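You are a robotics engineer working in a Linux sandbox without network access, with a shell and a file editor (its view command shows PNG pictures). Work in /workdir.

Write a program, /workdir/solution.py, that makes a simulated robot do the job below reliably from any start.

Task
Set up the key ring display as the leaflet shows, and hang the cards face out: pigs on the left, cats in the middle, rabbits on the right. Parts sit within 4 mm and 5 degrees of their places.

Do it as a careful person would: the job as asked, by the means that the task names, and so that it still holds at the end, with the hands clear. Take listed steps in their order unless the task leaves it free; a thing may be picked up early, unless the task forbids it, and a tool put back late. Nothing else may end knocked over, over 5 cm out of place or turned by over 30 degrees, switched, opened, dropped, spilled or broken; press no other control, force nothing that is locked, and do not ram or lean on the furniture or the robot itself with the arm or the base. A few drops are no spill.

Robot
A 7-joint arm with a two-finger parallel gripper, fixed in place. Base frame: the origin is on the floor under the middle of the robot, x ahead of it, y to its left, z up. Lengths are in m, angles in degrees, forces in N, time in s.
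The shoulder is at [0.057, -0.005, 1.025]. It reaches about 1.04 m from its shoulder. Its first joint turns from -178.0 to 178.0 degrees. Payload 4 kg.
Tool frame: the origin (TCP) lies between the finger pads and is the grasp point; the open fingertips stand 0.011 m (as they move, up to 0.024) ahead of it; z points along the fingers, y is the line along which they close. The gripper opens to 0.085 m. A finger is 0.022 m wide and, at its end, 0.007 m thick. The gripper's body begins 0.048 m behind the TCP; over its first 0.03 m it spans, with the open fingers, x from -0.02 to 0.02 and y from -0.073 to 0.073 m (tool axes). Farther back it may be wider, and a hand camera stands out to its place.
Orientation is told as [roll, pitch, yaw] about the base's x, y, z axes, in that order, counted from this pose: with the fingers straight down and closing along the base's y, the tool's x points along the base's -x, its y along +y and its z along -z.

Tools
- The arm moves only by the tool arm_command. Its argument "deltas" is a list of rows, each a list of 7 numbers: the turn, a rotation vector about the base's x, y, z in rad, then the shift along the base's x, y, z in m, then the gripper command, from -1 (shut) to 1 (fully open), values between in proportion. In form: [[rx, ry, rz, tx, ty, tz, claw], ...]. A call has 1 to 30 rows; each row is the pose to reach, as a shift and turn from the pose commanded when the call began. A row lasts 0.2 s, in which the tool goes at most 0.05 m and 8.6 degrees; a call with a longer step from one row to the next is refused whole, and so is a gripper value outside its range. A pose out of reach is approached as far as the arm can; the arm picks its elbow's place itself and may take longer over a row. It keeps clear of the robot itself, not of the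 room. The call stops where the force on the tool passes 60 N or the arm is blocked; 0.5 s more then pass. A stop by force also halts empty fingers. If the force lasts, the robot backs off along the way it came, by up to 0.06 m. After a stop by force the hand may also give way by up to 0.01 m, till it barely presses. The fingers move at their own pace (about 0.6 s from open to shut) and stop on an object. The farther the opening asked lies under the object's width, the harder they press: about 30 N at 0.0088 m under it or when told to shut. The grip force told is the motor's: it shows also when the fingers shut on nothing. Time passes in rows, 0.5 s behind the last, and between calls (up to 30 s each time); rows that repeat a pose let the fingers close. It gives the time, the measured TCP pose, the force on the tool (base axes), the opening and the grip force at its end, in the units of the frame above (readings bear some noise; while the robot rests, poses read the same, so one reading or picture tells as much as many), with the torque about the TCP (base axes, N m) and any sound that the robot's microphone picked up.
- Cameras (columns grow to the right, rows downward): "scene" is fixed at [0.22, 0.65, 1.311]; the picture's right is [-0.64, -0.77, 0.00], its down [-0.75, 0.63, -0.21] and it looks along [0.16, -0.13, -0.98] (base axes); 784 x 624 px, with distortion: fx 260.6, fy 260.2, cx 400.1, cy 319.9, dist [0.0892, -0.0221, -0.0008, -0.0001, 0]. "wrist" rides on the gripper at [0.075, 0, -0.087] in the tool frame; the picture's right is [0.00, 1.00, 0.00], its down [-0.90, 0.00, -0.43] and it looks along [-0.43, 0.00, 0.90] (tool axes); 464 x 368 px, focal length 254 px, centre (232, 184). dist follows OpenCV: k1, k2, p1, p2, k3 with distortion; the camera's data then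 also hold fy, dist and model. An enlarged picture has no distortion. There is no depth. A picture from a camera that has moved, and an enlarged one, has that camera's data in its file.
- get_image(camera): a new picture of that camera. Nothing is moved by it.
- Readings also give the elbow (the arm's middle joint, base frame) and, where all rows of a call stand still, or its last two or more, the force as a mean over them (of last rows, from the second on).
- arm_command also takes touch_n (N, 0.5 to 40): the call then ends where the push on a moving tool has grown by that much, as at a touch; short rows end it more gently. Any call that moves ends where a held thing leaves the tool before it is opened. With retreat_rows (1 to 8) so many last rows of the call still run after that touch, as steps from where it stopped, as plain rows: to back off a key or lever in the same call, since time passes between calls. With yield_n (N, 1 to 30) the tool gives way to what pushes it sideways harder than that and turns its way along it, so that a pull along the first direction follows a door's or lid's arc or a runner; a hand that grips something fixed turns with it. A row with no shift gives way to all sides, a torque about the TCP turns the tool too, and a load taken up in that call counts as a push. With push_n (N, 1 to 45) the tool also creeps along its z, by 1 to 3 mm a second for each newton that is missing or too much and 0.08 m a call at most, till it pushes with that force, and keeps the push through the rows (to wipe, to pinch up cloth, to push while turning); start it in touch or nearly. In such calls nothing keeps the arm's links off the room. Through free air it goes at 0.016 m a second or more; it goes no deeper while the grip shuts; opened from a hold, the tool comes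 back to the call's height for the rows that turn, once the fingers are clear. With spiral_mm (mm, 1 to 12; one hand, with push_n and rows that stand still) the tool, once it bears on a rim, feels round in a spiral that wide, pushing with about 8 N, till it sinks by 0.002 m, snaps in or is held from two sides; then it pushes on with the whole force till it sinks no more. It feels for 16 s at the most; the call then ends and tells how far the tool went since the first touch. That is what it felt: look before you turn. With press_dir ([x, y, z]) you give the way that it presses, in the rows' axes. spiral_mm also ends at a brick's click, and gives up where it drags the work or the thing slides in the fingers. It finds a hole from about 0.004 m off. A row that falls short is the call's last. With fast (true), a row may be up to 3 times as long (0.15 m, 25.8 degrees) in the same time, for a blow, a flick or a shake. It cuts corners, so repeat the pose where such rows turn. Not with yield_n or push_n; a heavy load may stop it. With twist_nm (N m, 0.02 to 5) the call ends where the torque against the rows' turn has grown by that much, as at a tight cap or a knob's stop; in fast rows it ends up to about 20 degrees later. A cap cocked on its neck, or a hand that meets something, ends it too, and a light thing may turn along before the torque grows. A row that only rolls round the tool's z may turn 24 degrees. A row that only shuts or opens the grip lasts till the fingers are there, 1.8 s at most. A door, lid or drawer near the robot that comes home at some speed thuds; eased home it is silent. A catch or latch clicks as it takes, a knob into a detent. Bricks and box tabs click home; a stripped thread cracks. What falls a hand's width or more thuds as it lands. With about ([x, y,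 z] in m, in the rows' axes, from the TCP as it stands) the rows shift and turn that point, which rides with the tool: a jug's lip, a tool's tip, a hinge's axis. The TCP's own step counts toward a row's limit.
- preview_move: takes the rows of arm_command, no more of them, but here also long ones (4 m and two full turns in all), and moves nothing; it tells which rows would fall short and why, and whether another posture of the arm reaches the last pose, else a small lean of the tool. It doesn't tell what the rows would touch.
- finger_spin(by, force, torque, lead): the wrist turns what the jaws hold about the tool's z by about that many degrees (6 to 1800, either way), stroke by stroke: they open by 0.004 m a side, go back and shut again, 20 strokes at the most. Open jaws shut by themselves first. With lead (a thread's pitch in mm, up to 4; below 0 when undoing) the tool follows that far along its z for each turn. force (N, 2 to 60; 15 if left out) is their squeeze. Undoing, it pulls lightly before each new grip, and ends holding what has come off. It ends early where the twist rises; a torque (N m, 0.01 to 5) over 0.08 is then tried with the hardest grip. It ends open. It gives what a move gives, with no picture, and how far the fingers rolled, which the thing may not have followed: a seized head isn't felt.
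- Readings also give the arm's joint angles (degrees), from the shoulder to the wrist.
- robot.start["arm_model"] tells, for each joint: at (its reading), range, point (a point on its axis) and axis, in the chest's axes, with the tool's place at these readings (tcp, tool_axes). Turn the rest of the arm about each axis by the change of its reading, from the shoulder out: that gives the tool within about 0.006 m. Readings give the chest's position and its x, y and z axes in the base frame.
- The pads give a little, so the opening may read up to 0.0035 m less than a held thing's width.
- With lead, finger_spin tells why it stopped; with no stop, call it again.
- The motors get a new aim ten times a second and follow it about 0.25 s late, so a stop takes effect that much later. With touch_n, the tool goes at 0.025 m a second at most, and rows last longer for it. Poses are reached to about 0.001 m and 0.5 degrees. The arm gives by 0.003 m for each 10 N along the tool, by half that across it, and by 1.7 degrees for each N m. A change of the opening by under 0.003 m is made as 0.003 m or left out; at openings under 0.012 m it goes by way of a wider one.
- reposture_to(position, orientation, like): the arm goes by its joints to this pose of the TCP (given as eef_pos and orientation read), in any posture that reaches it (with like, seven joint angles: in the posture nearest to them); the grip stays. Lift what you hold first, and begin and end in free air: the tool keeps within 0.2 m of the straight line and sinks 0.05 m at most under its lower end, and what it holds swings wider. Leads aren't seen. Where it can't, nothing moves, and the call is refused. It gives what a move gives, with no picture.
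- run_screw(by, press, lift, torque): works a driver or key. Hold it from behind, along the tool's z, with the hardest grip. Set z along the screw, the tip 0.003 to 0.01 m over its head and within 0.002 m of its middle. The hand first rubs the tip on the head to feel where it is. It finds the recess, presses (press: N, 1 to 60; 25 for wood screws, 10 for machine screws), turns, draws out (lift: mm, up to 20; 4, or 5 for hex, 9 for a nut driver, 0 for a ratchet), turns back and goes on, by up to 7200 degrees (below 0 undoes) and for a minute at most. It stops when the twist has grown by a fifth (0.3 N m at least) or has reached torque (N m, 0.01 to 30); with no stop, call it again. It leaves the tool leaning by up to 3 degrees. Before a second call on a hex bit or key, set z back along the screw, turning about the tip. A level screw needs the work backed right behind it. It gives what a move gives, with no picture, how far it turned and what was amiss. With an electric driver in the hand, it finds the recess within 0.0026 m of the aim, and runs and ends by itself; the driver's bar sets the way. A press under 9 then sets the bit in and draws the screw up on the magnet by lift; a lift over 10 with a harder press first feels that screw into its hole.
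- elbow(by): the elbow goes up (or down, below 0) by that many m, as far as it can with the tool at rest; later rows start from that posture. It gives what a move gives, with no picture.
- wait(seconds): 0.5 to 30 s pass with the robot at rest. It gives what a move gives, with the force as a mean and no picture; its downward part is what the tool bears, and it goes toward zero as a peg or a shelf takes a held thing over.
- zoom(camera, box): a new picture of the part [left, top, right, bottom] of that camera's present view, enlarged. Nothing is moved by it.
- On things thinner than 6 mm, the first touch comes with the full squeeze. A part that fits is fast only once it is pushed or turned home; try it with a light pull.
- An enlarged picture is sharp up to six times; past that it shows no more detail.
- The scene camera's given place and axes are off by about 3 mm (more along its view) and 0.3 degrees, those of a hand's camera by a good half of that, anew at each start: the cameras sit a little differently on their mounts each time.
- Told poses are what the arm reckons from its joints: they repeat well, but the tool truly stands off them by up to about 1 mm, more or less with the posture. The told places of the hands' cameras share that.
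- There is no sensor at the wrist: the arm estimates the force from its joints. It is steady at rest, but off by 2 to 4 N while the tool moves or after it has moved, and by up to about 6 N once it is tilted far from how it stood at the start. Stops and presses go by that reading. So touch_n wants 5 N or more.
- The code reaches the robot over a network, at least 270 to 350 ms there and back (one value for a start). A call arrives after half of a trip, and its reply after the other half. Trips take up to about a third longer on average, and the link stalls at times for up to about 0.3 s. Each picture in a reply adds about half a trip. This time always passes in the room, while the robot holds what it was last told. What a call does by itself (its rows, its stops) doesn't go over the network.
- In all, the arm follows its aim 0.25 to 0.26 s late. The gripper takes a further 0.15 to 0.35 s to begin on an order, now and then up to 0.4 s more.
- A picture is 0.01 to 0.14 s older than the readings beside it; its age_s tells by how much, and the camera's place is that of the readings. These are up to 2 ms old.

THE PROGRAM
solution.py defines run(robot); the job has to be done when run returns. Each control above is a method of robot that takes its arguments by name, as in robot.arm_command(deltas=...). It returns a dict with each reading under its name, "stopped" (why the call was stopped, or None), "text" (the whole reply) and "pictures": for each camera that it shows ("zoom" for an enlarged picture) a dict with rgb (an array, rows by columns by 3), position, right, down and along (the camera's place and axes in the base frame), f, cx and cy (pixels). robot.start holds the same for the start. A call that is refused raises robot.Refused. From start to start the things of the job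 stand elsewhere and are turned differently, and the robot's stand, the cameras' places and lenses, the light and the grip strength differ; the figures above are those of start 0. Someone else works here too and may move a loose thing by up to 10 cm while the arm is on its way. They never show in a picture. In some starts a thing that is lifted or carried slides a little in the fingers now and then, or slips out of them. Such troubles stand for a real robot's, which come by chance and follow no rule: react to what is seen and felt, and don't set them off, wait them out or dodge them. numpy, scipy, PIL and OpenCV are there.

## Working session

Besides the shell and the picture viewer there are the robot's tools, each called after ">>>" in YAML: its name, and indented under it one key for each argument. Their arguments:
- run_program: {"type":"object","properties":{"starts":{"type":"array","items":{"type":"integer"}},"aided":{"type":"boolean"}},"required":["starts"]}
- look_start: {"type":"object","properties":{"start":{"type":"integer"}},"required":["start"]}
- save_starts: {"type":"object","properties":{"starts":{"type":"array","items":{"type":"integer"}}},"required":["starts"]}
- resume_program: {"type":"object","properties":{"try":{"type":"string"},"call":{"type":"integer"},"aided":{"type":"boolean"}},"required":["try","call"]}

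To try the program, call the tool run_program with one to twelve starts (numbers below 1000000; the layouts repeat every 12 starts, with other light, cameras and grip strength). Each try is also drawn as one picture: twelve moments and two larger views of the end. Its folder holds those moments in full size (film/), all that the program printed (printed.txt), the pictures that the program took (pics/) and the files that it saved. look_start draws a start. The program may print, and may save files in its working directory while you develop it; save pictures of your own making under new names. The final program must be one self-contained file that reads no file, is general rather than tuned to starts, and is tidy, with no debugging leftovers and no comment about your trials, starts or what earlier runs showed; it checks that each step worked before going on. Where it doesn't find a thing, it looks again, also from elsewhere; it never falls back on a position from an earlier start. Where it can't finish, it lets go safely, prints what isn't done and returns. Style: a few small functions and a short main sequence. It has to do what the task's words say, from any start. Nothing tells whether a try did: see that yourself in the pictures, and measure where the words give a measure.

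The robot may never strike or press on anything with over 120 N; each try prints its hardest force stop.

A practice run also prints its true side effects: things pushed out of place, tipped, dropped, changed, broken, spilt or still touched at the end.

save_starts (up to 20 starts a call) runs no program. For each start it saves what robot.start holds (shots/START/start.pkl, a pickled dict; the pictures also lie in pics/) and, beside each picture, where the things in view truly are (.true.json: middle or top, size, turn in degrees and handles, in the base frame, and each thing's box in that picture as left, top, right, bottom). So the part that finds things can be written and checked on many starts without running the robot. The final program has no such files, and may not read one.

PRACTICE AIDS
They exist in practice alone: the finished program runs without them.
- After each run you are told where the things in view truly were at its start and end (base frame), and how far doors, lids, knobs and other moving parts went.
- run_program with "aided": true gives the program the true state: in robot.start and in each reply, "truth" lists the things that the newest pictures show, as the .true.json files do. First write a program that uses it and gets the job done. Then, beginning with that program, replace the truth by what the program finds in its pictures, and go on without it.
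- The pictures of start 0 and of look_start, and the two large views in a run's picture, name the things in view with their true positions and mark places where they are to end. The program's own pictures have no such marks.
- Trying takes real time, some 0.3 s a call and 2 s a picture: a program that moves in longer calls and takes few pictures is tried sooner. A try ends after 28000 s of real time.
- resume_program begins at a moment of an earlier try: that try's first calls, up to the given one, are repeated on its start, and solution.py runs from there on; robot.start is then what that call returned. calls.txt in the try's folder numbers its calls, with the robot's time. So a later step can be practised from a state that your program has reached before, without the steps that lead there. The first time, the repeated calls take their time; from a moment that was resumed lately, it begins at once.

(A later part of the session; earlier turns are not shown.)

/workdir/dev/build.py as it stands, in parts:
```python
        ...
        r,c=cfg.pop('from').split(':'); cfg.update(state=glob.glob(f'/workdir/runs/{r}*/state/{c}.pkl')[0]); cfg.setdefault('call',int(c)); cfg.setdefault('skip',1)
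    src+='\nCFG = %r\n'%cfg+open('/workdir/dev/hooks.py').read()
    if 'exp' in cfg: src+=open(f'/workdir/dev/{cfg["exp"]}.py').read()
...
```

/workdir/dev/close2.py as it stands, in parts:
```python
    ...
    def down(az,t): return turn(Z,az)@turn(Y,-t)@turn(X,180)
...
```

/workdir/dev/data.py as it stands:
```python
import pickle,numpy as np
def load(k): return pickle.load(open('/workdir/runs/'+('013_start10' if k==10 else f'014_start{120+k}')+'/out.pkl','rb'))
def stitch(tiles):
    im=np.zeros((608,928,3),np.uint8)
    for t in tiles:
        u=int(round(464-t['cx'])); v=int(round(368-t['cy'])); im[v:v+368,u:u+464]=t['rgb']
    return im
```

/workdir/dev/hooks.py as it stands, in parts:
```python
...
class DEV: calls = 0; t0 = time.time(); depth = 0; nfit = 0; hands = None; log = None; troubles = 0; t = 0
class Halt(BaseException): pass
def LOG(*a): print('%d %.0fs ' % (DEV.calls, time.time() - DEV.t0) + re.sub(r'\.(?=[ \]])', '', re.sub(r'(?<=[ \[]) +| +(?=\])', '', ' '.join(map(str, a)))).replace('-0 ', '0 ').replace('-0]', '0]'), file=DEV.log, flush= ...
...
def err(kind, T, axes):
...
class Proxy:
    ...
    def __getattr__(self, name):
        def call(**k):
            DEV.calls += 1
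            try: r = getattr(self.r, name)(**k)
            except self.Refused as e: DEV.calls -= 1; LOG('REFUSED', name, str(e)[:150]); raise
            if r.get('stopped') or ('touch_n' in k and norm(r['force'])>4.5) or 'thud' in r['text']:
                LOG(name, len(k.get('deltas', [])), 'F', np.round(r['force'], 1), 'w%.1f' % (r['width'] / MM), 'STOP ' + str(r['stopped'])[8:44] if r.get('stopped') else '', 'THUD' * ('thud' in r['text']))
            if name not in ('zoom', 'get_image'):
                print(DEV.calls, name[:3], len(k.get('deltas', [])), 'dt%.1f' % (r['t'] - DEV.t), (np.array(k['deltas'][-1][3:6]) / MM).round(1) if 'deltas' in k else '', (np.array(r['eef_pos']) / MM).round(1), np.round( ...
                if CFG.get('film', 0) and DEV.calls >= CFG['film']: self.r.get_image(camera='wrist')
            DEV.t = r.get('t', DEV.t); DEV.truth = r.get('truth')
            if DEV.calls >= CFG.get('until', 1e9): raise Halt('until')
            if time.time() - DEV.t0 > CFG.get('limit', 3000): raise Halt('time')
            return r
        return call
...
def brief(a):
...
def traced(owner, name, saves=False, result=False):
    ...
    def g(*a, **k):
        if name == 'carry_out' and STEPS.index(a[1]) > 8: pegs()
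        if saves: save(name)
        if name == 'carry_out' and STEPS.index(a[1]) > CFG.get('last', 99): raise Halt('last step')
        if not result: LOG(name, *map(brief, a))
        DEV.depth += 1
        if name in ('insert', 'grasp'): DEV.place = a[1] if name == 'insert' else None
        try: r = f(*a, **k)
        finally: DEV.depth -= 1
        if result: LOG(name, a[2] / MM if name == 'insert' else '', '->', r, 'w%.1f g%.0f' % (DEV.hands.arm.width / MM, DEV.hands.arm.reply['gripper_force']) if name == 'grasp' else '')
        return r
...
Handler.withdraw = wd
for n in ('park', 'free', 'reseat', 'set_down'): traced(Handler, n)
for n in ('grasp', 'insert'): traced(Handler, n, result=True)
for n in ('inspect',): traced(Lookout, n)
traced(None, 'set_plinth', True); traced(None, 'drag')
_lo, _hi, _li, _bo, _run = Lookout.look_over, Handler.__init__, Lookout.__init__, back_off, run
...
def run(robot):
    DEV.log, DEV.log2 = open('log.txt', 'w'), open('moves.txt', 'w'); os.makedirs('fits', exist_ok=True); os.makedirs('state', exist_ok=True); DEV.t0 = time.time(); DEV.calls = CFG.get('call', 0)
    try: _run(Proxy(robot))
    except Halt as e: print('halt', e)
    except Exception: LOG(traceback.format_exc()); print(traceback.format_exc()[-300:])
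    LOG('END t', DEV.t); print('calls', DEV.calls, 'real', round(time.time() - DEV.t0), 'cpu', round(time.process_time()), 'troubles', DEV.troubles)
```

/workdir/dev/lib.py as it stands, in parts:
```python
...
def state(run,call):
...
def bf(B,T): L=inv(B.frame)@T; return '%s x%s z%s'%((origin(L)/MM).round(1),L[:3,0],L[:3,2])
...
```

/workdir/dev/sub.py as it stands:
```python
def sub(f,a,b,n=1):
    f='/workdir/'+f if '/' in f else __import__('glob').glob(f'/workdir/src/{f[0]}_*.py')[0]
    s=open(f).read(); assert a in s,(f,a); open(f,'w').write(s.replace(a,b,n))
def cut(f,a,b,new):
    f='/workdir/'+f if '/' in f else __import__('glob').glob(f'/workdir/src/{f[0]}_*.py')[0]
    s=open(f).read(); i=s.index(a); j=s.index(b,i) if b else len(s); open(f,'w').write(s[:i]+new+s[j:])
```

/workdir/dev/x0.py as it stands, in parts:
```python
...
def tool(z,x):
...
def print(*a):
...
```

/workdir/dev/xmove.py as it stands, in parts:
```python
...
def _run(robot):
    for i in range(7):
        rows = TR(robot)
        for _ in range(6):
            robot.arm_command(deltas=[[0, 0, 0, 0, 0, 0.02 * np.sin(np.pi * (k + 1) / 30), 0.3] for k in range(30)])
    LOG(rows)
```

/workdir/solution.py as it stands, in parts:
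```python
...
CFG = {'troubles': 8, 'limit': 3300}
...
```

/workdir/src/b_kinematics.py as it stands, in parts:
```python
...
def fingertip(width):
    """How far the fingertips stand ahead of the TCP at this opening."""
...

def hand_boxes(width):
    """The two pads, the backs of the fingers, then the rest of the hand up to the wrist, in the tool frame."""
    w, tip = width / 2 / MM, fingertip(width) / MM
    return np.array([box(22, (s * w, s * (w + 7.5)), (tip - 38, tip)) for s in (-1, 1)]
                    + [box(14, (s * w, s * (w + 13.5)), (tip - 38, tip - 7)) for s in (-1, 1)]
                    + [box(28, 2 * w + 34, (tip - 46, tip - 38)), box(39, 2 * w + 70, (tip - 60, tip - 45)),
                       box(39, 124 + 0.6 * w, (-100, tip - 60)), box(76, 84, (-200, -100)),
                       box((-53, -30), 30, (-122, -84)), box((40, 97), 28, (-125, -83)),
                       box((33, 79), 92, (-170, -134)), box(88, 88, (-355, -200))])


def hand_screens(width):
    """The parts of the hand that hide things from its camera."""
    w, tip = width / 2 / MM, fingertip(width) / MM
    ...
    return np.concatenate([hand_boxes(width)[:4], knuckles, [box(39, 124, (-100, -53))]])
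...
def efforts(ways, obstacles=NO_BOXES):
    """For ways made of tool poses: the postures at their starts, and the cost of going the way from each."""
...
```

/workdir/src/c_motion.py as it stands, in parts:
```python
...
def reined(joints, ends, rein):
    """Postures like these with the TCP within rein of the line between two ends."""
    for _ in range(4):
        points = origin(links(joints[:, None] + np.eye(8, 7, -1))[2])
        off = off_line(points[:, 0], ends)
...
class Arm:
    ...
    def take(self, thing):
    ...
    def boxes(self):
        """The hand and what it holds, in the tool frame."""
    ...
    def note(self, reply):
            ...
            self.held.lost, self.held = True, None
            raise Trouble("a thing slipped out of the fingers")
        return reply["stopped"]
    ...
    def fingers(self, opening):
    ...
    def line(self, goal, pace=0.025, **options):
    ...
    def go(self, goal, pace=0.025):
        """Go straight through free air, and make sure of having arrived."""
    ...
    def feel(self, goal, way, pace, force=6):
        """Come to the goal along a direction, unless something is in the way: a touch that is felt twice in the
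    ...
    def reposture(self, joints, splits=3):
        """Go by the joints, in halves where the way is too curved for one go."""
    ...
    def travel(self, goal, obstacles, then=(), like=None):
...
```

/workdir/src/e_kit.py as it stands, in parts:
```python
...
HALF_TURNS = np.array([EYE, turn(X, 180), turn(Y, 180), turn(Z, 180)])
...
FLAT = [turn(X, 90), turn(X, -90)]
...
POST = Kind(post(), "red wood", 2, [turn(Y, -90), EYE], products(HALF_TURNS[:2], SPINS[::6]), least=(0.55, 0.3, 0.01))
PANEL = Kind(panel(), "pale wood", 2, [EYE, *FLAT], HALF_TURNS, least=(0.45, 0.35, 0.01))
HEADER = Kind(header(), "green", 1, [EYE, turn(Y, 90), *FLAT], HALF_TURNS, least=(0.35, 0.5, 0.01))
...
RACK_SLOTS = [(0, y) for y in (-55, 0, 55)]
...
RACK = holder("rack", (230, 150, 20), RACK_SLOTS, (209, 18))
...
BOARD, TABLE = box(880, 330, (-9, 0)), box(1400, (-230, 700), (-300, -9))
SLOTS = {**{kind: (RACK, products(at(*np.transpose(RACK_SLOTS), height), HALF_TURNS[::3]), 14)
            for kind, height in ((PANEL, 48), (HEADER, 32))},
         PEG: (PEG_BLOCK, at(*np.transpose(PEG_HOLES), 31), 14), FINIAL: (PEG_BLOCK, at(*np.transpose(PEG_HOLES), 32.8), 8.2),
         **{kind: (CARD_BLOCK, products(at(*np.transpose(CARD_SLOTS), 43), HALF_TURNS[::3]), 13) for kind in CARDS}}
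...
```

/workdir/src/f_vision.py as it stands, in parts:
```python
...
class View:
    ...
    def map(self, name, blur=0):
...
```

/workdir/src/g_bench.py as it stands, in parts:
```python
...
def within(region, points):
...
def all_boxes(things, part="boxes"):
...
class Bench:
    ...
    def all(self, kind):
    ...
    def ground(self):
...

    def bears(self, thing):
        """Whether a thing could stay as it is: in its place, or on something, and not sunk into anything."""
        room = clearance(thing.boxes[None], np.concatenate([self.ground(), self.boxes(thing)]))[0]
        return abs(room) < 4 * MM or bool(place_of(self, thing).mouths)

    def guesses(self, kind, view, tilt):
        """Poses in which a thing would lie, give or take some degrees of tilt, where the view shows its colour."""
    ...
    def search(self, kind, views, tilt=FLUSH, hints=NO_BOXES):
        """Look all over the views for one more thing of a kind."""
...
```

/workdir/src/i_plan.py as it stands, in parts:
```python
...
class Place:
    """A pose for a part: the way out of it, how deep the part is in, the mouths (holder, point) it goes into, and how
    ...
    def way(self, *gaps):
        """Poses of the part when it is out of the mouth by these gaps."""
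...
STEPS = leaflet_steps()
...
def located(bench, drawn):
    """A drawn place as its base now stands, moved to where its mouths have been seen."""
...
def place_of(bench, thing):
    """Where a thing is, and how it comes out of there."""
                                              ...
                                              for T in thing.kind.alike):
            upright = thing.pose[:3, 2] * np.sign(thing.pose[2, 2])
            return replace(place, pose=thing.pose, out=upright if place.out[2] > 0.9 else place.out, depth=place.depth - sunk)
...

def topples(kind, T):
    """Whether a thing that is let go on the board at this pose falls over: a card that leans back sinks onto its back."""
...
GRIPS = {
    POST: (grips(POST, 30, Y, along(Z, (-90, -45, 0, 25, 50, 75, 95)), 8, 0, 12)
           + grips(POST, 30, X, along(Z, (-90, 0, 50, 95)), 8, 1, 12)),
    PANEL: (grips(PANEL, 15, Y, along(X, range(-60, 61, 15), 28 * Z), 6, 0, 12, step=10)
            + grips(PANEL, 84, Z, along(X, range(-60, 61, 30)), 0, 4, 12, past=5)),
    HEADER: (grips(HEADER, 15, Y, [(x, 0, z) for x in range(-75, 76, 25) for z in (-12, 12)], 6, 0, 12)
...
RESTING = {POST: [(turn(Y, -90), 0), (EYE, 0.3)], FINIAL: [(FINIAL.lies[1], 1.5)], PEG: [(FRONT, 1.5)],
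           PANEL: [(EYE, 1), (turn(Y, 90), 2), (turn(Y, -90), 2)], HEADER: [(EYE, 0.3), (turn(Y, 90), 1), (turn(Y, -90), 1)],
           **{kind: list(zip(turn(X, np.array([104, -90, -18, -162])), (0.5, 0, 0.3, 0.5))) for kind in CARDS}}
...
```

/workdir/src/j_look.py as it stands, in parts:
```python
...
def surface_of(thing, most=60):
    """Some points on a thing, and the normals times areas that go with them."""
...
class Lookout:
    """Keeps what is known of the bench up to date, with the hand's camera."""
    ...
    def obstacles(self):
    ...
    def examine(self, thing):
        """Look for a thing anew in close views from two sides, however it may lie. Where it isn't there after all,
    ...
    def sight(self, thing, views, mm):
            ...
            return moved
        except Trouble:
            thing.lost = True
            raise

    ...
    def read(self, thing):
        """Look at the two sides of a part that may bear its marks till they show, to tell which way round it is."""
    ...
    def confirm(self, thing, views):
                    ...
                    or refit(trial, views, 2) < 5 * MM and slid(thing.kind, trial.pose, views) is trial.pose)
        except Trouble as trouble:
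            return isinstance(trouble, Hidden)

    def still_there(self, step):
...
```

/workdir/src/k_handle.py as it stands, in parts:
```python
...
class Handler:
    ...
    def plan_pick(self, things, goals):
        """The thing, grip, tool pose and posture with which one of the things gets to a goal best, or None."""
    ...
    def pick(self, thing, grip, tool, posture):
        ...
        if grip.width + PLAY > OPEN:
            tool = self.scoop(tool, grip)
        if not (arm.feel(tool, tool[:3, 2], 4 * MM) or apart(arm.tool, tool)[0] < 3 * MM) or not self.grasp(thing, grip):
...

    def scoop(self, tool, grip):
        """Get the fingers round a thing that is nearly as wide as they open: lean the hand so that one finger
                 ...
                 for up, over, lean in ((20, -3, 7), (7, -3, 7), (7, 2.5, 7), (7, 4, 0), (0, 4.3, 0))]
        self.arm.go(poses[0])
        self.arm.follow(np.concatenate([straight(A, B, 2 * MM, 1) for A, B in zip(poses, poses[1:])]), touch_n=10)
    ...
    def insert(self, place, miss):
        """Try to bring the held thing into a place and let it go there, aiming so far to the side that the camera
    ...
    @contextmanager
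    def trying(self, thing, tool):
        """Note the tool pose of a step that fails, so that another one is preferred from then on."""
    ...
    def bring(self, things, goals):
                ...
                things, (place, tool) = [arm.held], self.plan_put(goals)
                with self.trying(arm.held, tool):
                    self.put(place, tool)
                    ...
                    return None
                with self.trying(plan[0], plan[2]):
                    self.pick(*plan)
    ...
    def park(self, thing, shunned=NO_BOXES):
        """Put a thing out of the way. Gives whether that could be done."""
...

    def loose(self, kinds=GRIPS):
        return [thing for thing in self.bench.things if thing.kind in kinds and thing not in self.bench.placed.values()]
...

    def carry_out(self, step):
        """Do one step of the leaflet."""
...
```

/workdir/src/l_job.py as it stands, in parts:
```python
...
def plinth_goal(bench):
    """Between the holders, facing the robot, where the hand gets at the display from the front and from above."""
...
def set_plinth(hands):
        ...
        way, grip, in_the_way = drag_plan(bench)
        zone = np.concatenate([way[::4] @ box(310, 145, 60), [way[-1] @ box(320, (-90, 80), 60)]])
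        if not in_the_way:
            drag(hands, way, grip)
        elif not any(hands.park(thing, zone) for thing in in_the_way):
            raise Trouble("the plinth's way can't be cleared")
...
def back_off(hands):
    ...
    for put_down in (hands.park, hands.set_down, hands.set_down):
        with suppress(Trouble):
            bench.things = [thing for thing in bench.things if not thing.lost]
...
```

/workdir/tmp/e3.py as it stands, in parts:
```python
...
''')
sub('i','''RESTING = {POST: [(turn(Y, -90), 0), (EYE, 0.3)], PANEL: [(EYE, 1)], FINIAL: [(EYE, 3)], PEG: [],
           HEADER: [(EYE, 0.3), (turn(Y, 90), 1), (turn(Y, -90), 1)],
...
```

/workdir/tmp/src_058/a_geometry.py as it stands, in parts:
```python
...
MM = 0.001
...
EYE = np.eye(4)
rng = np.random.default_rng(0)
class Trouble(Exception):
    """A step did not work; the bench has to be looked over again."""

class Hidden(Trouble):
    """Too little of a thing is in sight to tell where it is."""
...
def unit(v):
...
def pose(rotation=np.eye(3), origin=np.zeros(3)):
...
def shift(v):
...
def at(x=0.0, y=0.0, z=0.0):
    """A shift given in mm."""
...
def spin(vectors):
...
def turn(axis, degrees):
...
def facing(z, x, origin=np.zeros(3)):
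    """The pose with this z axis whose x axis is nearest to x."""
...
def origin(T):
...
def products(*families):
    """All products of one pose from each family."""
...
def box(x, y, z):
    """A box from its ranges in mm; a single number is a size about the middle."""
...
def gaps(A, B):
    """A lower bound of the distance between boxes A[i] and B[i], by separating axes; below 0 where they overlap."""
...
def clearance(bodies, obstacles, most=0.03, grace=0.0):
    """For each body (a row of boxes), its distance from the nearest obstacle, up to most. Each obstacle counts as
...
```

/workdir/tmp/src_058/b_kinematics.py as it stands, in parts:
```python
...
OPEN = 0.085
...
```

```bash
cd /workdir; cat > tmp/e4.py <<'E'
import sys; sys.path.insert(0,'dev')
from sub import *
sub('a','''class Hidden(Trouble):''','''class Slipped(Trouble):
    """A thing has left the fingers."""


class Hidden(Trouble):''')
sub('c','raise Trouble("a thing slipped','raise Slipped("a thing slipped')
sub('k','''        except Trouble:
            self.bench.failures += [tool] * (not thing.lost)
''','''        except Trouble as trouble:
            self.bench.failures += [tool] * (not isinstance(trouble, Slipped))
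''')
sub('k','def trying(self, thing, tool):','def trying(self, tool):')
sub('k','self.trying(arm.held, tool)','self.trying(tool)')
sub('k','self.trying(plan[0], plan[2])','self.trying(plan[2])')
cut('g','    def bears','    def guesses','''    def bears(self, thing):
        """Whether a thing rests on something, and is not sunk into the bench."""
        over, beside = (clearance(thing.boxes[None], boxes)[0] for boxes in (self.ground(), self.boxes(thing)))
        return over > -4 * MM and min(over, beside) < 4 * MM

''')
cut('i','            upright = thing.pose','def topples','''            shares = place.out @ thing.pose[:3, :3]
            upright = thing.pose[:3, :3] @ np.round(shares)
            return replace(place, pose=thing.pose, out=upright if place.out[2] > 0.9 else place.out, depth=place.depth - sunk)
    lifts = np.arange(25) * 0.01
    clear = clearance(shift(lifts[:, None] * Z)[:, None] @ thing.boxes, bench.boxes(thing)) > -3 * MM
    return Place(thing.kind, thing.pose, depth=lifts[clear.argmax()])


''')
sub('i','''            shares = place.out @ thing.pose[:3, :3]
            upright = thing.pose[:3, :3] @ np.round(shares)
''','''            upright = thing.pose[:3, :3] @ np.round(place.out @ thing.pose[:3, :3])
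''')
sub('i','PANEL: [(EYE, 1), (turn(Y, 90), 2), (turn(Y, -90), 2)],','PANEL: [(EYE, 1)],')
sub('e','''SLOTS = {**{kind: (RACK, products(at(*np.transpose(RACK_SLOTS), height), HALF_TURNS[::3]), 14)
            for kind, height in ((PANEL, 48), (HEADER, 32))},
''','''IN_RACK = products(at(*np.transpose(RACK_SLOTS), 6), HALF_TURNS[::3])
ON_END = products(at(*np.transpose(RACK_SLOTS), 6), at(x=55, z=103) @ turn(Y, 90), HALF_TURNS)
SLOTS = {PANEL: (RACK, np.concatenate([IN_RACK @ at(z=42), ON_END]), 14), HEADER: (RACK, IN_RACK @ at(z=26), 14),
''')
sub('e','2, [EYE, *FLAT], HALF_TURNS','2, [EYE, turn(Y, 90), *FLAT], HALF_TURNS')
sub('k','tool = self.scoop(tool, grip)','tool = self.scoop(thing.pose, grip.width, tool)')
cut('k','    def scoop','        self.arm.go(poses[0])','''    def scoop(self, T, width, tool):
        """Get the fingers round a board at T that is nearly as wide as they open: lean the hand so that one finger
        goes down first, push the board flush with it, and let the other down. Gives the tool pose for the grip then."""
        inward, up = T[:3, 2] * np.copysign(1, T[2, 2]), T[:3, 1] * -np.sign(T[:3, 1] @ tool[:3, 2])
        edge = facing(up, np.cross(inward, up), origin(T) - inward * width / 2)
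        poses = [edge @ at(y=over, z=height) @ turn(X, lean) @ inv(edge) @ tool
                 for over, height, lean in ((-3, 20, 7), (-3, 7, 7), (2.5, 7, 7), (4, 7, 0), (4.3, 0, 0))]
''')
cut('k','    def loose(','    def carry_out','''    def shove(self, thing, count=1500):
        """Draw a thing into the open with the shut fingertips pressed on it. Gives whether there is a way."""
        arm, bench = self.arm, self.bench
        points, areas = surface_of(thing, 999)
        points = points[unit(areas)[:, 2] > 0.6]
        if place_of(bench, thing).mouths or not len(points):
            return False
        tools = facing(rng.normal(size=(count, 3)) * 0.35 - Z, rng.normal(size=(count, 3)), rng.choice(points, count))
        moves = shift(rng.normal(size=(count, 1, 3)) * [0.05, 0.05, 0] * np.linspace([0], [1], 7))
        tools = tools @ shift(-Z * fingertip(0))
        ways = np.concatenate([(tools @ at(z=-50))[:, None], moves @ tools[:, None]], 1)
        room = clearance((moves[:, :, None] @ thing.boxes).reshape(count * 7, -1, 4, 4), bench.boxes(thing), 0.05).reshape(count, -1)
        ends = origin(moves[:, -1] @ thing.pose)
        worth = room[:, -1] - 0.2 * norm(ends - origin(plinth_goal(bench) @ at(y=-100)), axis=1) - 0.3 * norm(origin(tools) - origin(thing.pose), axis=1)
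        worth[(room.min(1) < min(room[0, 0], 0.01) - 2 * MM) | ~within(bench.frame @ box(1000, (-150, 300), 2000), ends)] = -np.inf
        worth[clearance((ways[:, :, None] @ hand_boxes(0)).reshape(count, -1, 4, 4), bench.boxes(thing)) < 2 * MM] = -np.inf
        worth -= 0.01 * efforts(ways[:, [0, 1, -1]], bench.obstacles(thing))[1].min(1)
        if np.isinf(worth.max()):
            return False
        above, first, *_, last = ways[worth.argmax()]
        arm.fingers(0)
        arm.travel(above, bench.obstacles(), [first, last])
        arm.feel(shift(-5 * MM * Z) @ first, unit(origin(first) - origin(above)), 3 * MM, 5)
        arm.line(shift(origin(last) - origin(first)) @ arm.tool, 5 * MM, push_n=5, press_dir=[0, 0, -1])
        arm.line(arm.tool @ at(z=-50), 10 * MM)
        thing.pose = shift((origin(last) - origin(first)) / 2) @ thing.pose
        if not self.eyes.examine(thing):
            raise Trouble(f"the {thing.kind.shape.name} has gone astray")
        return True

    def loose(self, kinds=GRIPS):
        return [thing for thing in self.bench.things if thing.kind in kinds and thing not in self.bench.placed.values()]

    def free(self, things, goal):
        """Move away a loose neighbour that keeps the hand from these things or from their goal, or else shove one of them."""
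        bench, bodies = self.bench, np.concatenate([all_boxes(things), goal.pose @ goal.kind.shape.boxes])
        zones = shift(np.array([origin(thing.pose) for thing in (*things, goal)])) @ box(160, 160, 400)
        others = [other for other in self.loose() if other not in things and clearance(other.boxes[None], zones)[0] < 0]
        others.sort(key=lambda other: clearance(other.boxes[None], bodies, 0.1)[0])
        everything, bench.things = bench.things, [thing for thing in bench.things if thing not in others]
        culprits = others if others and self.plan_pick(things, [goal]) else []
        bench.things = everything
        if not (any(self.park(other, zones) for other in culprits) or any(map(self.shove, culprits + things))):
            raise Trouble(f"the {things[0].kind.shape.name} can't be reached")

''')
sub('k','''        for _ in range(4):
            things = self.loose''','''        for _ in range(6):
            things = self.loose''')
sub('l','''        elif not any(hands.park(thing, zone) for thing in in_the_way):''','''        elif not (any(hands.park(thing, zone) for thing in in_the_way) or any(map(hands.shove, in_the_way))):''')
sub('l','[way[-1] @ box(320, (-90, 80), 60)]','[way[-1] @ box(340, (-100, 90), 60)]')
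sub('l','except Trouble as trouble:','except (Trouble, robot.Refused) as trouble:')
sub('l','with suppress(Trouble):','with suppress(Trouble, arm.robot.Refused):')
E
python tmp/e4.py; cat > tmp/p1.py <<'E'
exec(open('/workdir/dev/lib.py').read())
import cProfile,pstats,re
def FITLOG(*a): pass
run='058_start23'
calls=[(int(l.split()[0]),int(re.search(r'step(\d+)',l).group(1))) for l in open(f'runs/{run}/log.txt') if 'carry_out step' in l]
pr=cProfile.Profile(); pr.enable()
for c,s in calls:
    fs=[c-1,c,c+1]
    for c2 in fs:
        try: h=state(run,c2); break
        except IndexError: pass
    t=time.process_time(); b=h.bench; goal=located(b,STEPS[s]); p=h.plan_pick(h.loose([goal.kind]),[goal])
    print(s,'%.1f'%(time.process_time()-t),p and (bf(b,p[0].pose)[:30],p[1].width,p[1].flaw,p[3].round()))
pr.disable(); pstats.Stats(pr).sort_stats('cumtime').print_stats(14)
E
export OMP_NUM_THREADS=1 OPENBLAS_NUM_THREADS=1; python tmp/p1.py | cut -c1-150
```

```text
1 0.8 ('[-289.1 -126.8   16.5] x[0. 0.', 0.03, np.float64(0.31126594959008036), array([ 96.,  62., -34.,  48.,  35.,  91.,  16.]))
2 1.7 ('[-289.6  -60.8   15.8] x[ 0. -', 0.03, np.float64(0.03599999999999999), array([  95.,   49.,    0.,   68.,    0.,   63., -138.]))
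3 1.4 ('[-294.8   72.5   49.7] x[ 1.  ', 0.015, np.float64(0.40561373510608134), array([83., 55.,  0., 45., -8., 75., 56.]))
4 0.6 ('[-295.8  128.2   48.5] x[ 1.  ', 0.015, np.float64(0.45107161165380233), array([ 74.,  56.,   0.,  45., -19.,  70.,  68.]))
5 0.8 ('[-294.9   18.    32.1] x[-1.  ', 0.015, np.float64(0.36879567513733125), array([92., 59.,  0., 40., -0., 81., 45.]))
6 1.5 ('[ 310.3 -173.8   17.8] x[0.43 ', 0.0212, np.float64(0.0), array([  3.,  26.,   0., 118., -17.,  46., 137.]))
7 0.4 ('[270.  224.4   3.1] x[ 1.   -0', 0.0212, np.float64(0.4), array([  58.,   62.,   52.,   61.,  -50.,   67., -150.]))
8 20.8 ('[ 317.9 -115.8   31.4] x[1.   ', 0.008, np.float64(0.0), array([51., 49.,  0., 85., 28., 84., 28.]))
9 16.8 ('[262.5 -62.3  31.3] x[ 1.    0', 0.008, np.float64(0.0), array([ 75.,  35.,   0., 123.,  59.,  54.,  28.]))
10 12.5 ('[262.5 -62.3  31.3] x[ 1.    0', 0.008, np.float64(0.0), array([ 75.,  35.,   0., 123.,  59.,  54.,  28.]))
11 0.7 ('[294.  107.7  43.8] x[ 1.    0', 0.046, np.float64(0.4412668824120621), array([ 19.,  37.,   0., 134.,  33., -43.,  -7.]))
12 0.8 ('[213.6  37.   43.1] x[ 1.   -0', 0.046, np.float64(0.9556548703825062), array([ 14.,  26., -33., 119.,  36.,  22., 154.]))
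13 0.8 ('[294.3  37.7  42.4] x[1.   0.0', 0.046, np.float64(0.9556548703825062), array([-12.,  35., -55., 116.,  52.,  29., 152.]))
14 9.8 ('[207.7 -63.1  31.3] x[ 1.    0', 0.008, np.float64(0.0), array([84., 54.,  0., 97., 45., 79., 23.]))
15 6.9 ('[317.5 -61.9  31.4] x[ 1.    0', 0.008, np.float64(0.0), array([27., 54.,  0., 60.,  3., 96.,  5.]))
16 3.6 ('[317.5 -61.9  31.4] x[ 1.    0', 0.008, np.float64(0.0), array([-15.,  38.,   0., 113., -52.,  59., -33.]))
17 0.7 ('[449.5  90.7  -1.2] x[-0.96 -0', 0.046, np.float64(0.8897734132551341), array([ -47.,   83.,  -77.,   99., -121.,  -31.,   16.]))
17 8.5 ('[-102.7  -21.9    8.7] x[ 0.27', 0.046, np.float64(0.04135830679944444), array([  77.,   40.,    0.,   94.,   -1.,   45., -104.]))
18 8.2 ('[359.5 163.7   1.5] x[0.17 0.9', 0.076, np.float64(2.0), array([29., 60.,  0., 53., -0., 66.,  8.]))
19 0.4 ('[230.3 174.7  -0.6] x[-0.39 -0', 0.046, np.float64(0.8897734132551341), array([ 18.,  67.,   0.,  51., -40.,  80., -74.]))
         8295765 function calls (8295089 primitive calls) in 97.969 seconds

   Ordered by: cumulative time
   List reduced from 357 to 14 due to restriction <14>

   ncalls  tottime  percall  cumtime  percall filename:lineno(function)
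       20    0.002    0.000   97.892    4.895 /workdir/src/k_handle.py:15(plan_pick)
      141    0.199    0.001   96.931    0.687 /workdir/src/i_plan.py:253(options)
     1694   10.506    0.006   83.716    0.049 /workdir/src/a_geometry.py:144(clearance)
     9300   30.743    0.003   66.605    0.007 /workdir/src/a_geometry.py:134(gaps)
      141    0.077    0.001   63.462    0.450 /workdir/src/b_kinematics.py:74(efforts)
       43    0.004    0.000   46.230    1.075 /workdir/src/i_plan.py:289(stages)
       97    0.002    0.000   46.210    0.476 /workdir/src/i_plan.py:292(best_at)
      141    0.510    0.004   26.546    0.188 /workdir/src/i_plan.py:235(hand_costs)
   293964   23.177    0.000   23.177    0.000 {method 'reduce' of 'numpy.ufunc' objects}
    44237    5.325    0.000   21.290    0.000 /workdir/src/a_geometry.py:39(unit)
    48726    0.068    0.000    6.790    0.000 {method 'sum' of 'numpy.ndarray' objects}
```

```bash
cd /workdir; sed -n '/^def box(/,$p' src/a_geometry.py | head -24; sed -n '/^def entering/,$p' src/a_geometry.py; sed -n 1,24p src/a_geometry.py
```

```text
def box(x, y, z):
    """A box from its ranges in mm; a single number is a size about the middle."""
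    ranges = np.array([(-r / 2, r / 2) if np.isscalar(r) else sorted(r) for r in (x, y, z)]) * MM
    return pose(np.diag(np.diff(ranges)[:, 0] / 2), ranges.mean(1))


CORNERS = np.array(list(itertools.product((-1.0, 1.0), repeat=3)))


def gaps(A, B):
    """A lower bound of the distance between boxes A[i] and B[i], by separating axes; below 0 where they overlap."""
    a, b = np.swapaxes(A[:, :3, :3], 1, 2), np.swapaxes(B[:, :3, :3], 1, 2)
    crossed = np.cross(unit(a)[:, :, None], unit(b)[:, None]).reshape(-1, 9, 3) + 1e-5 * unit(a)[:, :1]
    axes = unit(np.concatenate([a, b, crossed], 1))
    spans = np.concatenate([A[:, :3, :3], B[:, :3, :3], (origin(A) - origin(B))[..., None]], 2)
    along = np.abs(axes @ spans)
    return (along[..., 6] - along[..., :6].sum(-1)).max(1)


def clearance(bodies, obstacles, most=0.03, grace=0.0):
    """For each body (a row of boxes), its distance from the nearest obstacle, up to most. Each obstacle counts as
    farther off by its grace."""
    result = np.full(len(bodies), most)
    flat = bodies.reshape(-1, 4, 4)
def entering(eye, ways, boxes):
    """After how many times its length each way from the eye first enters a box; inf where it misses all."""
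    to_box = inv(boxes)
    start = np.float32(to_box[:, :3] @ np.append(eye, 1))[..., None]
    ways = np.float32(to_box[:, :3, :3]) @ np.float32(ways.T) + np.float32(1e-12)
    first, second = (-1 - start) / ways, (1 - start) / ways
    enter, leave = np.minimum(first, second).max(1), np.maximum(first, second).min(1)
    return np.where((enter > 0) & (enter < leave), enter, np.inf).min(0, initial=np.inf)


def hidden(eye, points, boxes):
    """Which points have a box between them and the eye."""
    return entering(eye, points - eye, boxes) < 1 - 1.5 * MM / norm(points - eye, axis=1)


"""Sets up the key ring display from its kit and hangs the cards.

Every part is a small model (edges, colours, boxes, grips). Its pose is found by fitting that model to pictures;
a grip is chosen that suits both where the part lies and where it goes, with a rest in between where none does.
Poses are 4x4 matrices in the base frame. A box is the pose that maps the cube from -1 to 1 onto it.
"""
import copy
import itertools
import warnings
from contextlib import contextmanager, suppress
from dataclasses import dataclass, field, replace
from operator import itemgetter

import cv2
import numpy as np
from numpy.linalg import inv, norm
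from scipy.spatial.transform import Rotation

MM = 0.001
X, Y, Z = np.eye(3)
EYE = np.eye(4)
rng = np.random.default_rng(0)
```

```bash
cd /workdir; cp src/a_geometry.py tmp/a_old.py; cat > tmp/e5.py <<'E'
import sys; sys.path.insert(0,'dev')
from sub import *
cut('a','def gaps','def entering','''def gaps(boxes, sizes):
    """Lower bounds of the distances of boxes (3 x 4 x n) from one with these half sizes that stands square at the
    origin, by separating axes; below 0 where they overlap."""
    lengths, middles, sizes = np.sqrt((boxes[:, :3] ** 2).sum(0)), boxes[:, 3:], sizes[:, None, None]
    axes, next_, last = boxes[:, :3] / lengths, [1, 2, 0], [2, 0, 1]
    shares = np.abs(axes)
    faces = np.abs(middles[:, 0]) - (shares * lengths).sum(1) - sizes[:, 0]
    own = np.abs((middles * axes).sum(0)) - (shares * sizes).sum(0) - lengths
    edges = (np.abs(middles[last] * axes[next_] - middles[next_] * axes[last]) - sizes[next_] * shares[last] - sizes[last] * shares[next_]
             - lengths[next_] * shares[:, last] - lengths[last] * shares[:, next_] - 1e-5) / np.sqrt(1.0001 - axes ** 2)
    return np.max([faces.max(0), own.max(0), edges.max((0, 1))], 0)


def clearance(bodies, obstacles, most=0.03, grace=0.0):
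    """For each body (a row of boxes), its distance from the nearest obstacle, up to most. Each obstacle counts as
    farther off by its grace."""
    result = np.full(len(bodies), most)
    boxes = np.float32(bodies.reshape(-1, 4, 4)[:, :3].transpose(1, 2, 0), order="C")
    reach = np.abs(boxes[:, :3]).sum(1) + most
    for obstacle, extra in zip(np.float32(obstacles), np.broadcast_to(grace, len(obstacles))):
        sides, middle, sizes = obstacle[:3, :3], obstacle[:3, 3:], norm(obstacle[:3, :3], axis=0)
        near = np.flatnonzero((np.abs(boxes[:, 3] - middle) < reach + np.abs(sides).sum(1, keepdims=True)).all(0))
        if len(near):
            local = boxes.take(near, 2)
            local[:, 3] -= middle
            local = ((sides / sizes).T @ local.reshape(3, -1)).reshape(3, 4, -1)
            least = (np.abs(local[:, 3]) - np.abs(local[:, :3]).sum(1) - sizes[:, None]).max(0) + extra
            nearer = np.flatnonzero(least < result[near // bodies.shape[1]])
            if len(nearer):
                np.minimum.at(result, near[nearer] // bodies.shape[1], gaps(local.take(nearer, 2), sizes) + float(extra))
    return result


''')
sub('a','np.float32(bodies.reshape(-1, 4, 4)[:, :3].transpose(1, 2, 0), order="C")','bodies.reshape(-1, 4, 4)[:, :3].transpose(1, 2, 0).astype(np.float32, order="C")')
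sub('a','gaps(local.take(nearer, 2), sizes) + float(extra)','gaps(local.take(nearer, 2), sizes) + np.float64(extra)')
E
python tmp/e5.py; cat > tmp/c1.py <<'E'
exec(open('/workdir/dev/lib.py').read())
old={}; exec(open('tmp/a_old.py').read(),old)
h=state('058_start23',sorted(int(f.split('/')[-1][:-4]) for f in glob.glob('runs/058_start23/state/*'))[40]); O=h.bench.obstacles()
for n in (20,2000):
    T=h.bench.frame@shift(rng.uniform(-1,1,(n,3))*[.4,.2,.15]+[0,0,.2])@pose(spin(rng.normal(size=(n,3))*.7))@facing(-Z,X)
    T[:n//4]=h.bench.frame@shift(rng.uniform(-1,1,(n//4,3))*[.4,.2,.15]+[0,0,.2])@facing(-Z,X)
    B=T[:,None]@hand_boxes(.03)
    t=time.time(); a=[old['clearance'](B,O) for _ in range(10)][0]; t1=time.time(); b=[clearance(B,O) for _ in range(10)][0]; t2=time.time()
    k=a>-0.01; print(n,t1-t,t2-t1,np.abs(a-b)[k].max(),np.percentile(np.abs(a-b)[k],[50,99])*1000,(b[~k]>-0.009).sum(),clearance(B[:0],O),clearance(B[:2],O[:0]))
E
export OMP_NUM_THREADS=1 OPENBLAS_NUM_THREADS=1; python tmp/c1.py; grep -n "gaps(" src/*.py
```

```text
20 0.05176258087158203 0.029862165451049805 9.908461269331204e-06 [0.   0.01] 1 [] [0.03 0.03]
2000 3.0893750190734863 0.17523694038391113 0.008539826043497269 [0.   0.46] 31 [] [0.03 0.03]
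src/a_geometry.py:134:def gaps(boxes, sizes):
src/a_geometry.py:163:                np.minimum.at(result, near[nearer] // bodies.shape[1], gaps(local.take(nearer, 2), sizes) + np.float64(extra))
```

```bash
cd /workdir; cat > tmp/e6.py <<'E'
import sys; sys.path.insert(0,'dev')
from sub import *
cut('a','    edges = (np.abs(middles[last]','def clearance','''    edges = np.abs(middles[last] * axes[next_] - middles[next_] * axes[last]) - sizes[next_] * shares[last]
    edges -= sizes[last] * shares[next_] + lengths[next_] * shares[:, last] + lengths[last] * shares[:, next_]
    edges = np.where(shares < 0.9998, edges / np.sqrt(1.00001 - axes ** 2), -1)
    return np.max([faces.max(0), own.max(0), edges.max((0, 1))], 0)


''')
sub('a','gaps(local.take(nearer, 2), sizes) + np.float64(extra)','np.float64(gaps(local.take(nearer, 2), sizes) + extra)')
E
python tmp/e6.py; export OMP_NUM_THREADS=1 OPENBLAS_NUM_THREADS=1; python tmp/c1.py; python tmp/p1.py | cut -c1-130 | sed -n '7,11p;18,19p;22,42p'
```

```text
20 0.05059480667114258 0.03216195106506348 7.428421859023704e-07 [0. 0.] 0 [] [0.03 0.03]
2000 2.9022064208984375 0.17097091674804688 2.0421452626956382e-05 [0. 0.] 0 [] [0.03 0.03]
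7 0.2 ('[270.  224.4   3.1] x[ 1.   -0', 0.0212, np.float64(0.4), array([  58.,   62.,   52.,   61.,  -50.,   67., -150.]))
8 3.6 ('[ 317.9 -115.8   31.4] x[1.   ', 0.008, np.float64(0.0), array([51., 49.,  0., 85., 28., 84., 28.]))
9 2.6 ('[262.5 -62.3  31.3] x[ 1.    0', 0.008, np.float64(0.0), array([ 75.,  35.,   0., 123.,  59.,  54.,  28.]))
10 2.0 ('[262.5 -62.3  31.3] x[ 1.    0', 0.008, np.float64(0.0), array([ 75.,  35.,   0., 123.,  59.,  54.,  28.]))
11 0.2 ('[294.  107.7  43.8] x[ 1.    0', 0.046, np.float64(0.4412668824120621), array([ 19.,  37.,   0., 134.,  33., -43.,  -7.])
17 2.0 ('[-102.7  -21.9    8.7] x[ 0.27', 0.046, np.float64(0.04135830679944444), array([  77.,   40.,    0.,   94.,   -1.,   45.,
18 1.9 ('[359.5 163.7   1.5] x[0.17 0.9', 0.076, np.float64(2.0), array([29., 60.,  0., 53., -0., 66.,  8.]))

   Ordered by: cumulative time
   List reduced from 383 to 14 due to restriction <14>

   ncalls  tottime  percall  cumtime  percall filename:lineno(function)
       20    0.002    0.000   19.345    0.967 /workdir/src/k_handle.py:15(plan_pick)
      141    0.180    0.001   18.686    0.133 /workdir/src/i_plan.py:253(options)
       43    0.004    0.000   13.464    0.313 /workdir/src/i_plan.py:289(stages)
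       97    0.007    0.000   13.445    0.139 /workdir/src/i_plan.py:292(best_at)
      141    0.081    0.001    7.226    0.051 /workdir/src/b_kinematics.py:74(efforts)
     5344    0.290    0.000    6.331    0.001 /workdir/src/i_plan.py:278(blindness)
     1694    2.232    0.001    5.336    0.003 /workdir/src/a_geometry.py:148(clearance)
      141    0.485    0.003    4.744    0.034 /workdir/src/i_plan.py:235(hand_costs)
    96754    0.900    0.000    4.739    0.000 /workdir/src/a_geometry.py:125(box)
     5344    0.067    0.000    4.106    0.001 /workdir/src/b_kinematics.py:29(hand_screens)
     6700    0.103    0.000    4.069    0.001 /workdir/src/b_kinematics.py:18(hand_boxes)
      141    0.161    0.001    2.709    0.019 /workdir/src/b_kinematics.py:45(arm_boxes)
      141    1.159    0.008    2.379    0.017 /workdir/src/b_kinematics.py:36(links)
      141    1.234    0.009    2.293    0.016 /workdir/src/b_kinematics.py:50(postures)

/workdir/src/a_geometry.py:164: DeprecationWarning: Conversion of an array with ndim > 0 to a scalar is deprecated, and will error in future. Ensure you extract a single element from your array before performing this operation. (Deprecated NumPy 1.25.)
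  np.minimum.at(result, near[nearer] // bodies.shape[1], np.float64(gaps(local.take(nearer, 2), sizes) + extra))
/workdir/src/a_geometry.py:164: DeprecationWarning: Conversion of an array with ndim > 0 to a scalar is deprecated, and will error in future. Ensure you extract a single element from your array before performing this operation. (Deprecated NumPy 1.25.)
  np.minimum.at(result, near[nearer] // bodies.shape[1], np.float64(gaps(local.take(nearer, 2), sizes) + extra))
```

```bash
cd /workdir; cat > tmp/e7.py <<'E'
import sys; sys.path.insert(0,'dev')
from sub import *
sub('a','''                np.minimum.at(result, near[nearer] // bodies.shape[1], np.float64(gaps(local.take(nearer, 2), sizes) + extra))''','''                found = gaps(local.take(nearer, 2), sizes).astype(float) + extra
                np.minimum.at(result, near[nearer] // bodies.shape[1], found)''')
sub('a','from operator import','from functools import lru_cache\nfrom operator import')
sub('b','def hand_boxes','@lru_cache\ndef hand_boxes')
sub('b','def hand_screens','@lru_cache\ndef hand_screens')
sub('dev/hooks.py','''        def call(**k):
            DEV.calls += 1
''','''        def call(**k):
            arm = DEV.hands and DEV.hands.arm
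            if CFG.get('chaos') and arm and arm.held and getattr(DEV, 'fuse', None) is not None and name in ('reposture_to', 'arm_command'):
                DEV.fuse -= 1 if name == 'reposture_to' else 0.3
                if DEV.fuse < 0 or DEV.place:
                    DEV.fuse = None
                    if name == 'reposture_to':
                        with suppress(Trouble): arm.reposture(arm.joints + CH.uniform(0.15, 0.9) * (np.array(k['like']) - arm.joints))
                    if arm.held:
                        LOG('CHAOS drop', brief(arm.held)); asked = arm.asked; arm.fingers(min(arm.width + 0.012, OPEN)); arm.fingers(asked)
                    raise Slipped('chaos')
            DEV.calls += 1
''')
sub('dev/hooks.py','''        if result: LOG(name,''','''        if name == 'grasp' and r and CFG.get('chaos') and a[2].width < 0.08:
            key = a[1].kind.shape.name[-4:]; DEV.fuse = None
            if key in PLAN:
                PLAN[key] -= 1
                if PLAN[key] < 0: DEV.fuse = CH.uniform(0.1, 1.6); PLAN[key] = CH.integers(2, 9) if key in ('card', 'peg') else 99
        if result: LOG(name,''')
sub('dev/hooks.py','''class Halt(''','''CH = np.random.default_rng(int(re.sub(r'\\D', '', os.path.basename(os.getcwd())) or 0)); PLAN = {k: CH.integers(n) for k, n in dict(post=4, anel=3, ader=2, nial=2, peg=5, card=6).items()}
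class Halt(''')
sub('dev/hooks.py',"for n in ('park', 'free', 'reseat', 'set_down'): traced(Handler, n)","for n in ('park', 'free', 'reseat', 'set_down', 'shove', 'scoop'): traced(Handler, n)")
sub('dev/hooks.py',"for n in ('inspect',): traced(Lookout, n)","""for n in ('inspect', 'read', 'rummage'): traced(Lookout, n)
_ex = Lookout.examine
def ex(self, thing):
    was = brief(thing); r = _ex(self, thing); LOG('examine', was, '->', brief(thing) if r else 'GONE', err(thing.kind, thing.pose, None)); return r
Lookout.examine = ex""")
sub('dev/hooks.py',"    try: _run(Proxy(robot))","    import cProfile; prof = cProfile.Profile(time.process_time)\n    if CFG.get('prof') and os.getcwd().endswith(str(CFG['prof'])): prof.enable()\n    try: _run(Proxy(robot))")
sub('dev/hooks.py',"    LOG('END t', DEV.t);","    prof.disable(); CFG.get('prof') and prof.dump_stats('prof')\n    LOG('END t', DEV.t);")
E
python tmp/e7.py; cat dev/build.py; grep -n "    def " src/k_handle.py | wc -l; python dev/build.py troubles=6 limit=900 from=058_start33:467; cat runs/058_start33/calls.txt | sed -n '466,469p'
```

```text
"""python dev/build.py [final] [key=value ..]   from=RUNDIR:CALL resumes"""
import sys,glob,re
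src=''.join(open(f).read() for f in sorted(glob.glob('/workdir/src/*.py')))
if 'final' in sys.argv: src=re.sub(r'\n *FITLOG\(.*','',src)
else:
    cfg={a.split('=')[0]:a.split('=')[1] for a in sys.argv[1:]}; cfg={k:int(v) if v.lstrip('-').isdigit() else v for k,v in cfg.items()}
    if 'from' in cfg:
        r,c=cfg.pop('from').split(':'); cfg.update(state=glob.glob(f'/workdir/runs/{r}*/state/{c}.pkl')[0]); cfg.setdefault('call',int(c)); cfg.setdefault('skip',1)
    src+='\nCFG = %r\n'%cfg+open('/workdir/dev/hooks.py').read()
    if 'exp' in cfg: src+=open(f'/workdir/dev/{cfg["exp"]}.py').read()
compile(src,'solution.py','exec'); open('/workdir/solution.py','w').write(src)
27
466 1260.7 s zoom
467 1261.3 s zoom
468 1278.8 s arm_command
469 1284.4 s reposture_to
```

```bash
cd /workdir; ls runs/058_start33/state | sort -n | tr '\n' ' ' | cut -c1-200; sed -n '208,212p' runs/058_start33/calls.txt; cat > dev/x_lost.py <<'E'

_r0 = _run
def _run(robot):
    _lo2 = Lookout.look_over
    def first(self):
        Lookout.look_over = _lo2; self.bench.things = [t for t in self.bench.things if t.pose[2, 3] < 0.83 or t in self.bench.placed.values()]; _lo2(self)
    Lookout.look_over = first
    _r0(robot)
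E
python dev/build.py troubles=5 limit=900 last=4 from=058_start33:210 skip=0 exp=x_lost
```

```text
13.pkl 26.pkl 29.pkl 32.pkl 43.pkl 52.pkl 62.pkl 104.pkl 118.pkl 142.pkl 154.pkl 165.pkl 177.pkl 194.pkl 207.pkl 210.pkl 237.pkl 250.pkl 257.pkl 266.pkl 277.pkl 302.pkl 316.pkl 326.pkl 331.pkl 336.pkl
208 514.8 s reposture_to
209 516.6 s reposture_to
210 518.8 s reposture_to
211 520.5 s reposture_to
212 523.2 s reposture_to
```

>>> resume_program:
  try: "058_start33"
  call: 210
  aided: true

```text
start 33: the program ran to its end; ended at 1634 s after 409 calls; force stops 0; side effects: show panel0 on the floor; picture: runs/059_start33/film.png
truly, at the start (base frame, m): display plinth middle [0.262, 0.524, 0.764], turned -161.0 degrees; grooved post middle [-0.046, 0.659, 0.764], turned -48.0 degrees; grooved post middle [0.001, 0.705, 0.764], turned -48.0 degrees; peg panel middle [0.133, 0.841, 0.797], turned -45.0 degrees; dark wooden peg middle [0.349, 0.348, 0.78], turned -45.0 degrees; pig key ring card middle [0.618, 0.462, 0.744], turned 114.0 degrees; dark wooden peg middle [0.388, 0.309, 0.78], turned -45.0 degrees; cat key ring card middle [0.583, 0.344, 0.792], turned -45.0 degrees; dark wooden peg middle [0.426, 0.27, 0.78], turned -45.0 degrees; rabbit key ring card middle [0.476, 0.54, 0.756], turned 62.0 degrees; peg panel middle [0.094, 0.803, 0.797], turned -45.0 degrees; dark wooden peg middle [0.311, 0.31, 0.78], turned -45.0 degrees; pig key ring card middle [0.533, 0.295, 0.792], turned -45.0 degrees; dark wooden peg middle [0.349, 0.271, 0.78], turned -45.0 degrees; cat key ring card middle [0.421, 0.409, 0.792], turned -45.0 degrees; dark wooden peg middle [0.388, 0.232, 0.78], turned -45.0 degrees
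truly, at the end (base frame, m): display plinth middle [0.272, 0.564, 0.764], turned -47.0 degrees; grooved post middle [0.356, 0.493, 0.866], turned 133.0 degrees; grooved post middle [0.205, 0.653, 0.866], turned -47.0 degrees; peg panel middle [-0.145, 0.312, 0.007], turned -36.0 degrees; dark wooden peg middle [0.349, 0.349, 0.78], turned -45.0 degrees; pig key ring card middle [0.618, 0.462, 0.744], turned 114.0 degrees; cat key ring card middle [0.568, 0.384, 0.792], turned -46.0 degrees; rabbit key ring card middle [0.483, 0.549, 0.754], turned 51.0 degrees; peg panel middle [0.155, 0.425, 0.756], turned -31.0 degrees; dark wooden peg middle [0.311, 0.311, 0.78], turned -45.0 degrees; pig key ring card middle [0.518, 0.335, 0.792], turned -46.0 degrees; cat key ring card middle [0.406, 0.449, 0.792], turned -46.0 degrees; green header sign middle [0.055, 0.764, 0.781], turned -45.0 degrees; panel rack middle [0.094, 0.803, 0.759], turned -45.0 degrees; display ware board middle [0.248, 0.54, 0.744], turned -45.0 degrees
Trouble: the panel is not where it was thought to be
Trouble: the panel can't be reached
Trouble: the panel has gone astray
Trouble: the panel has been moved
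Trouble: the panel has been moved
Trouble: the panel has been moved
halt troubles
calls 619 real 881 cpu 144 troubles 6
```

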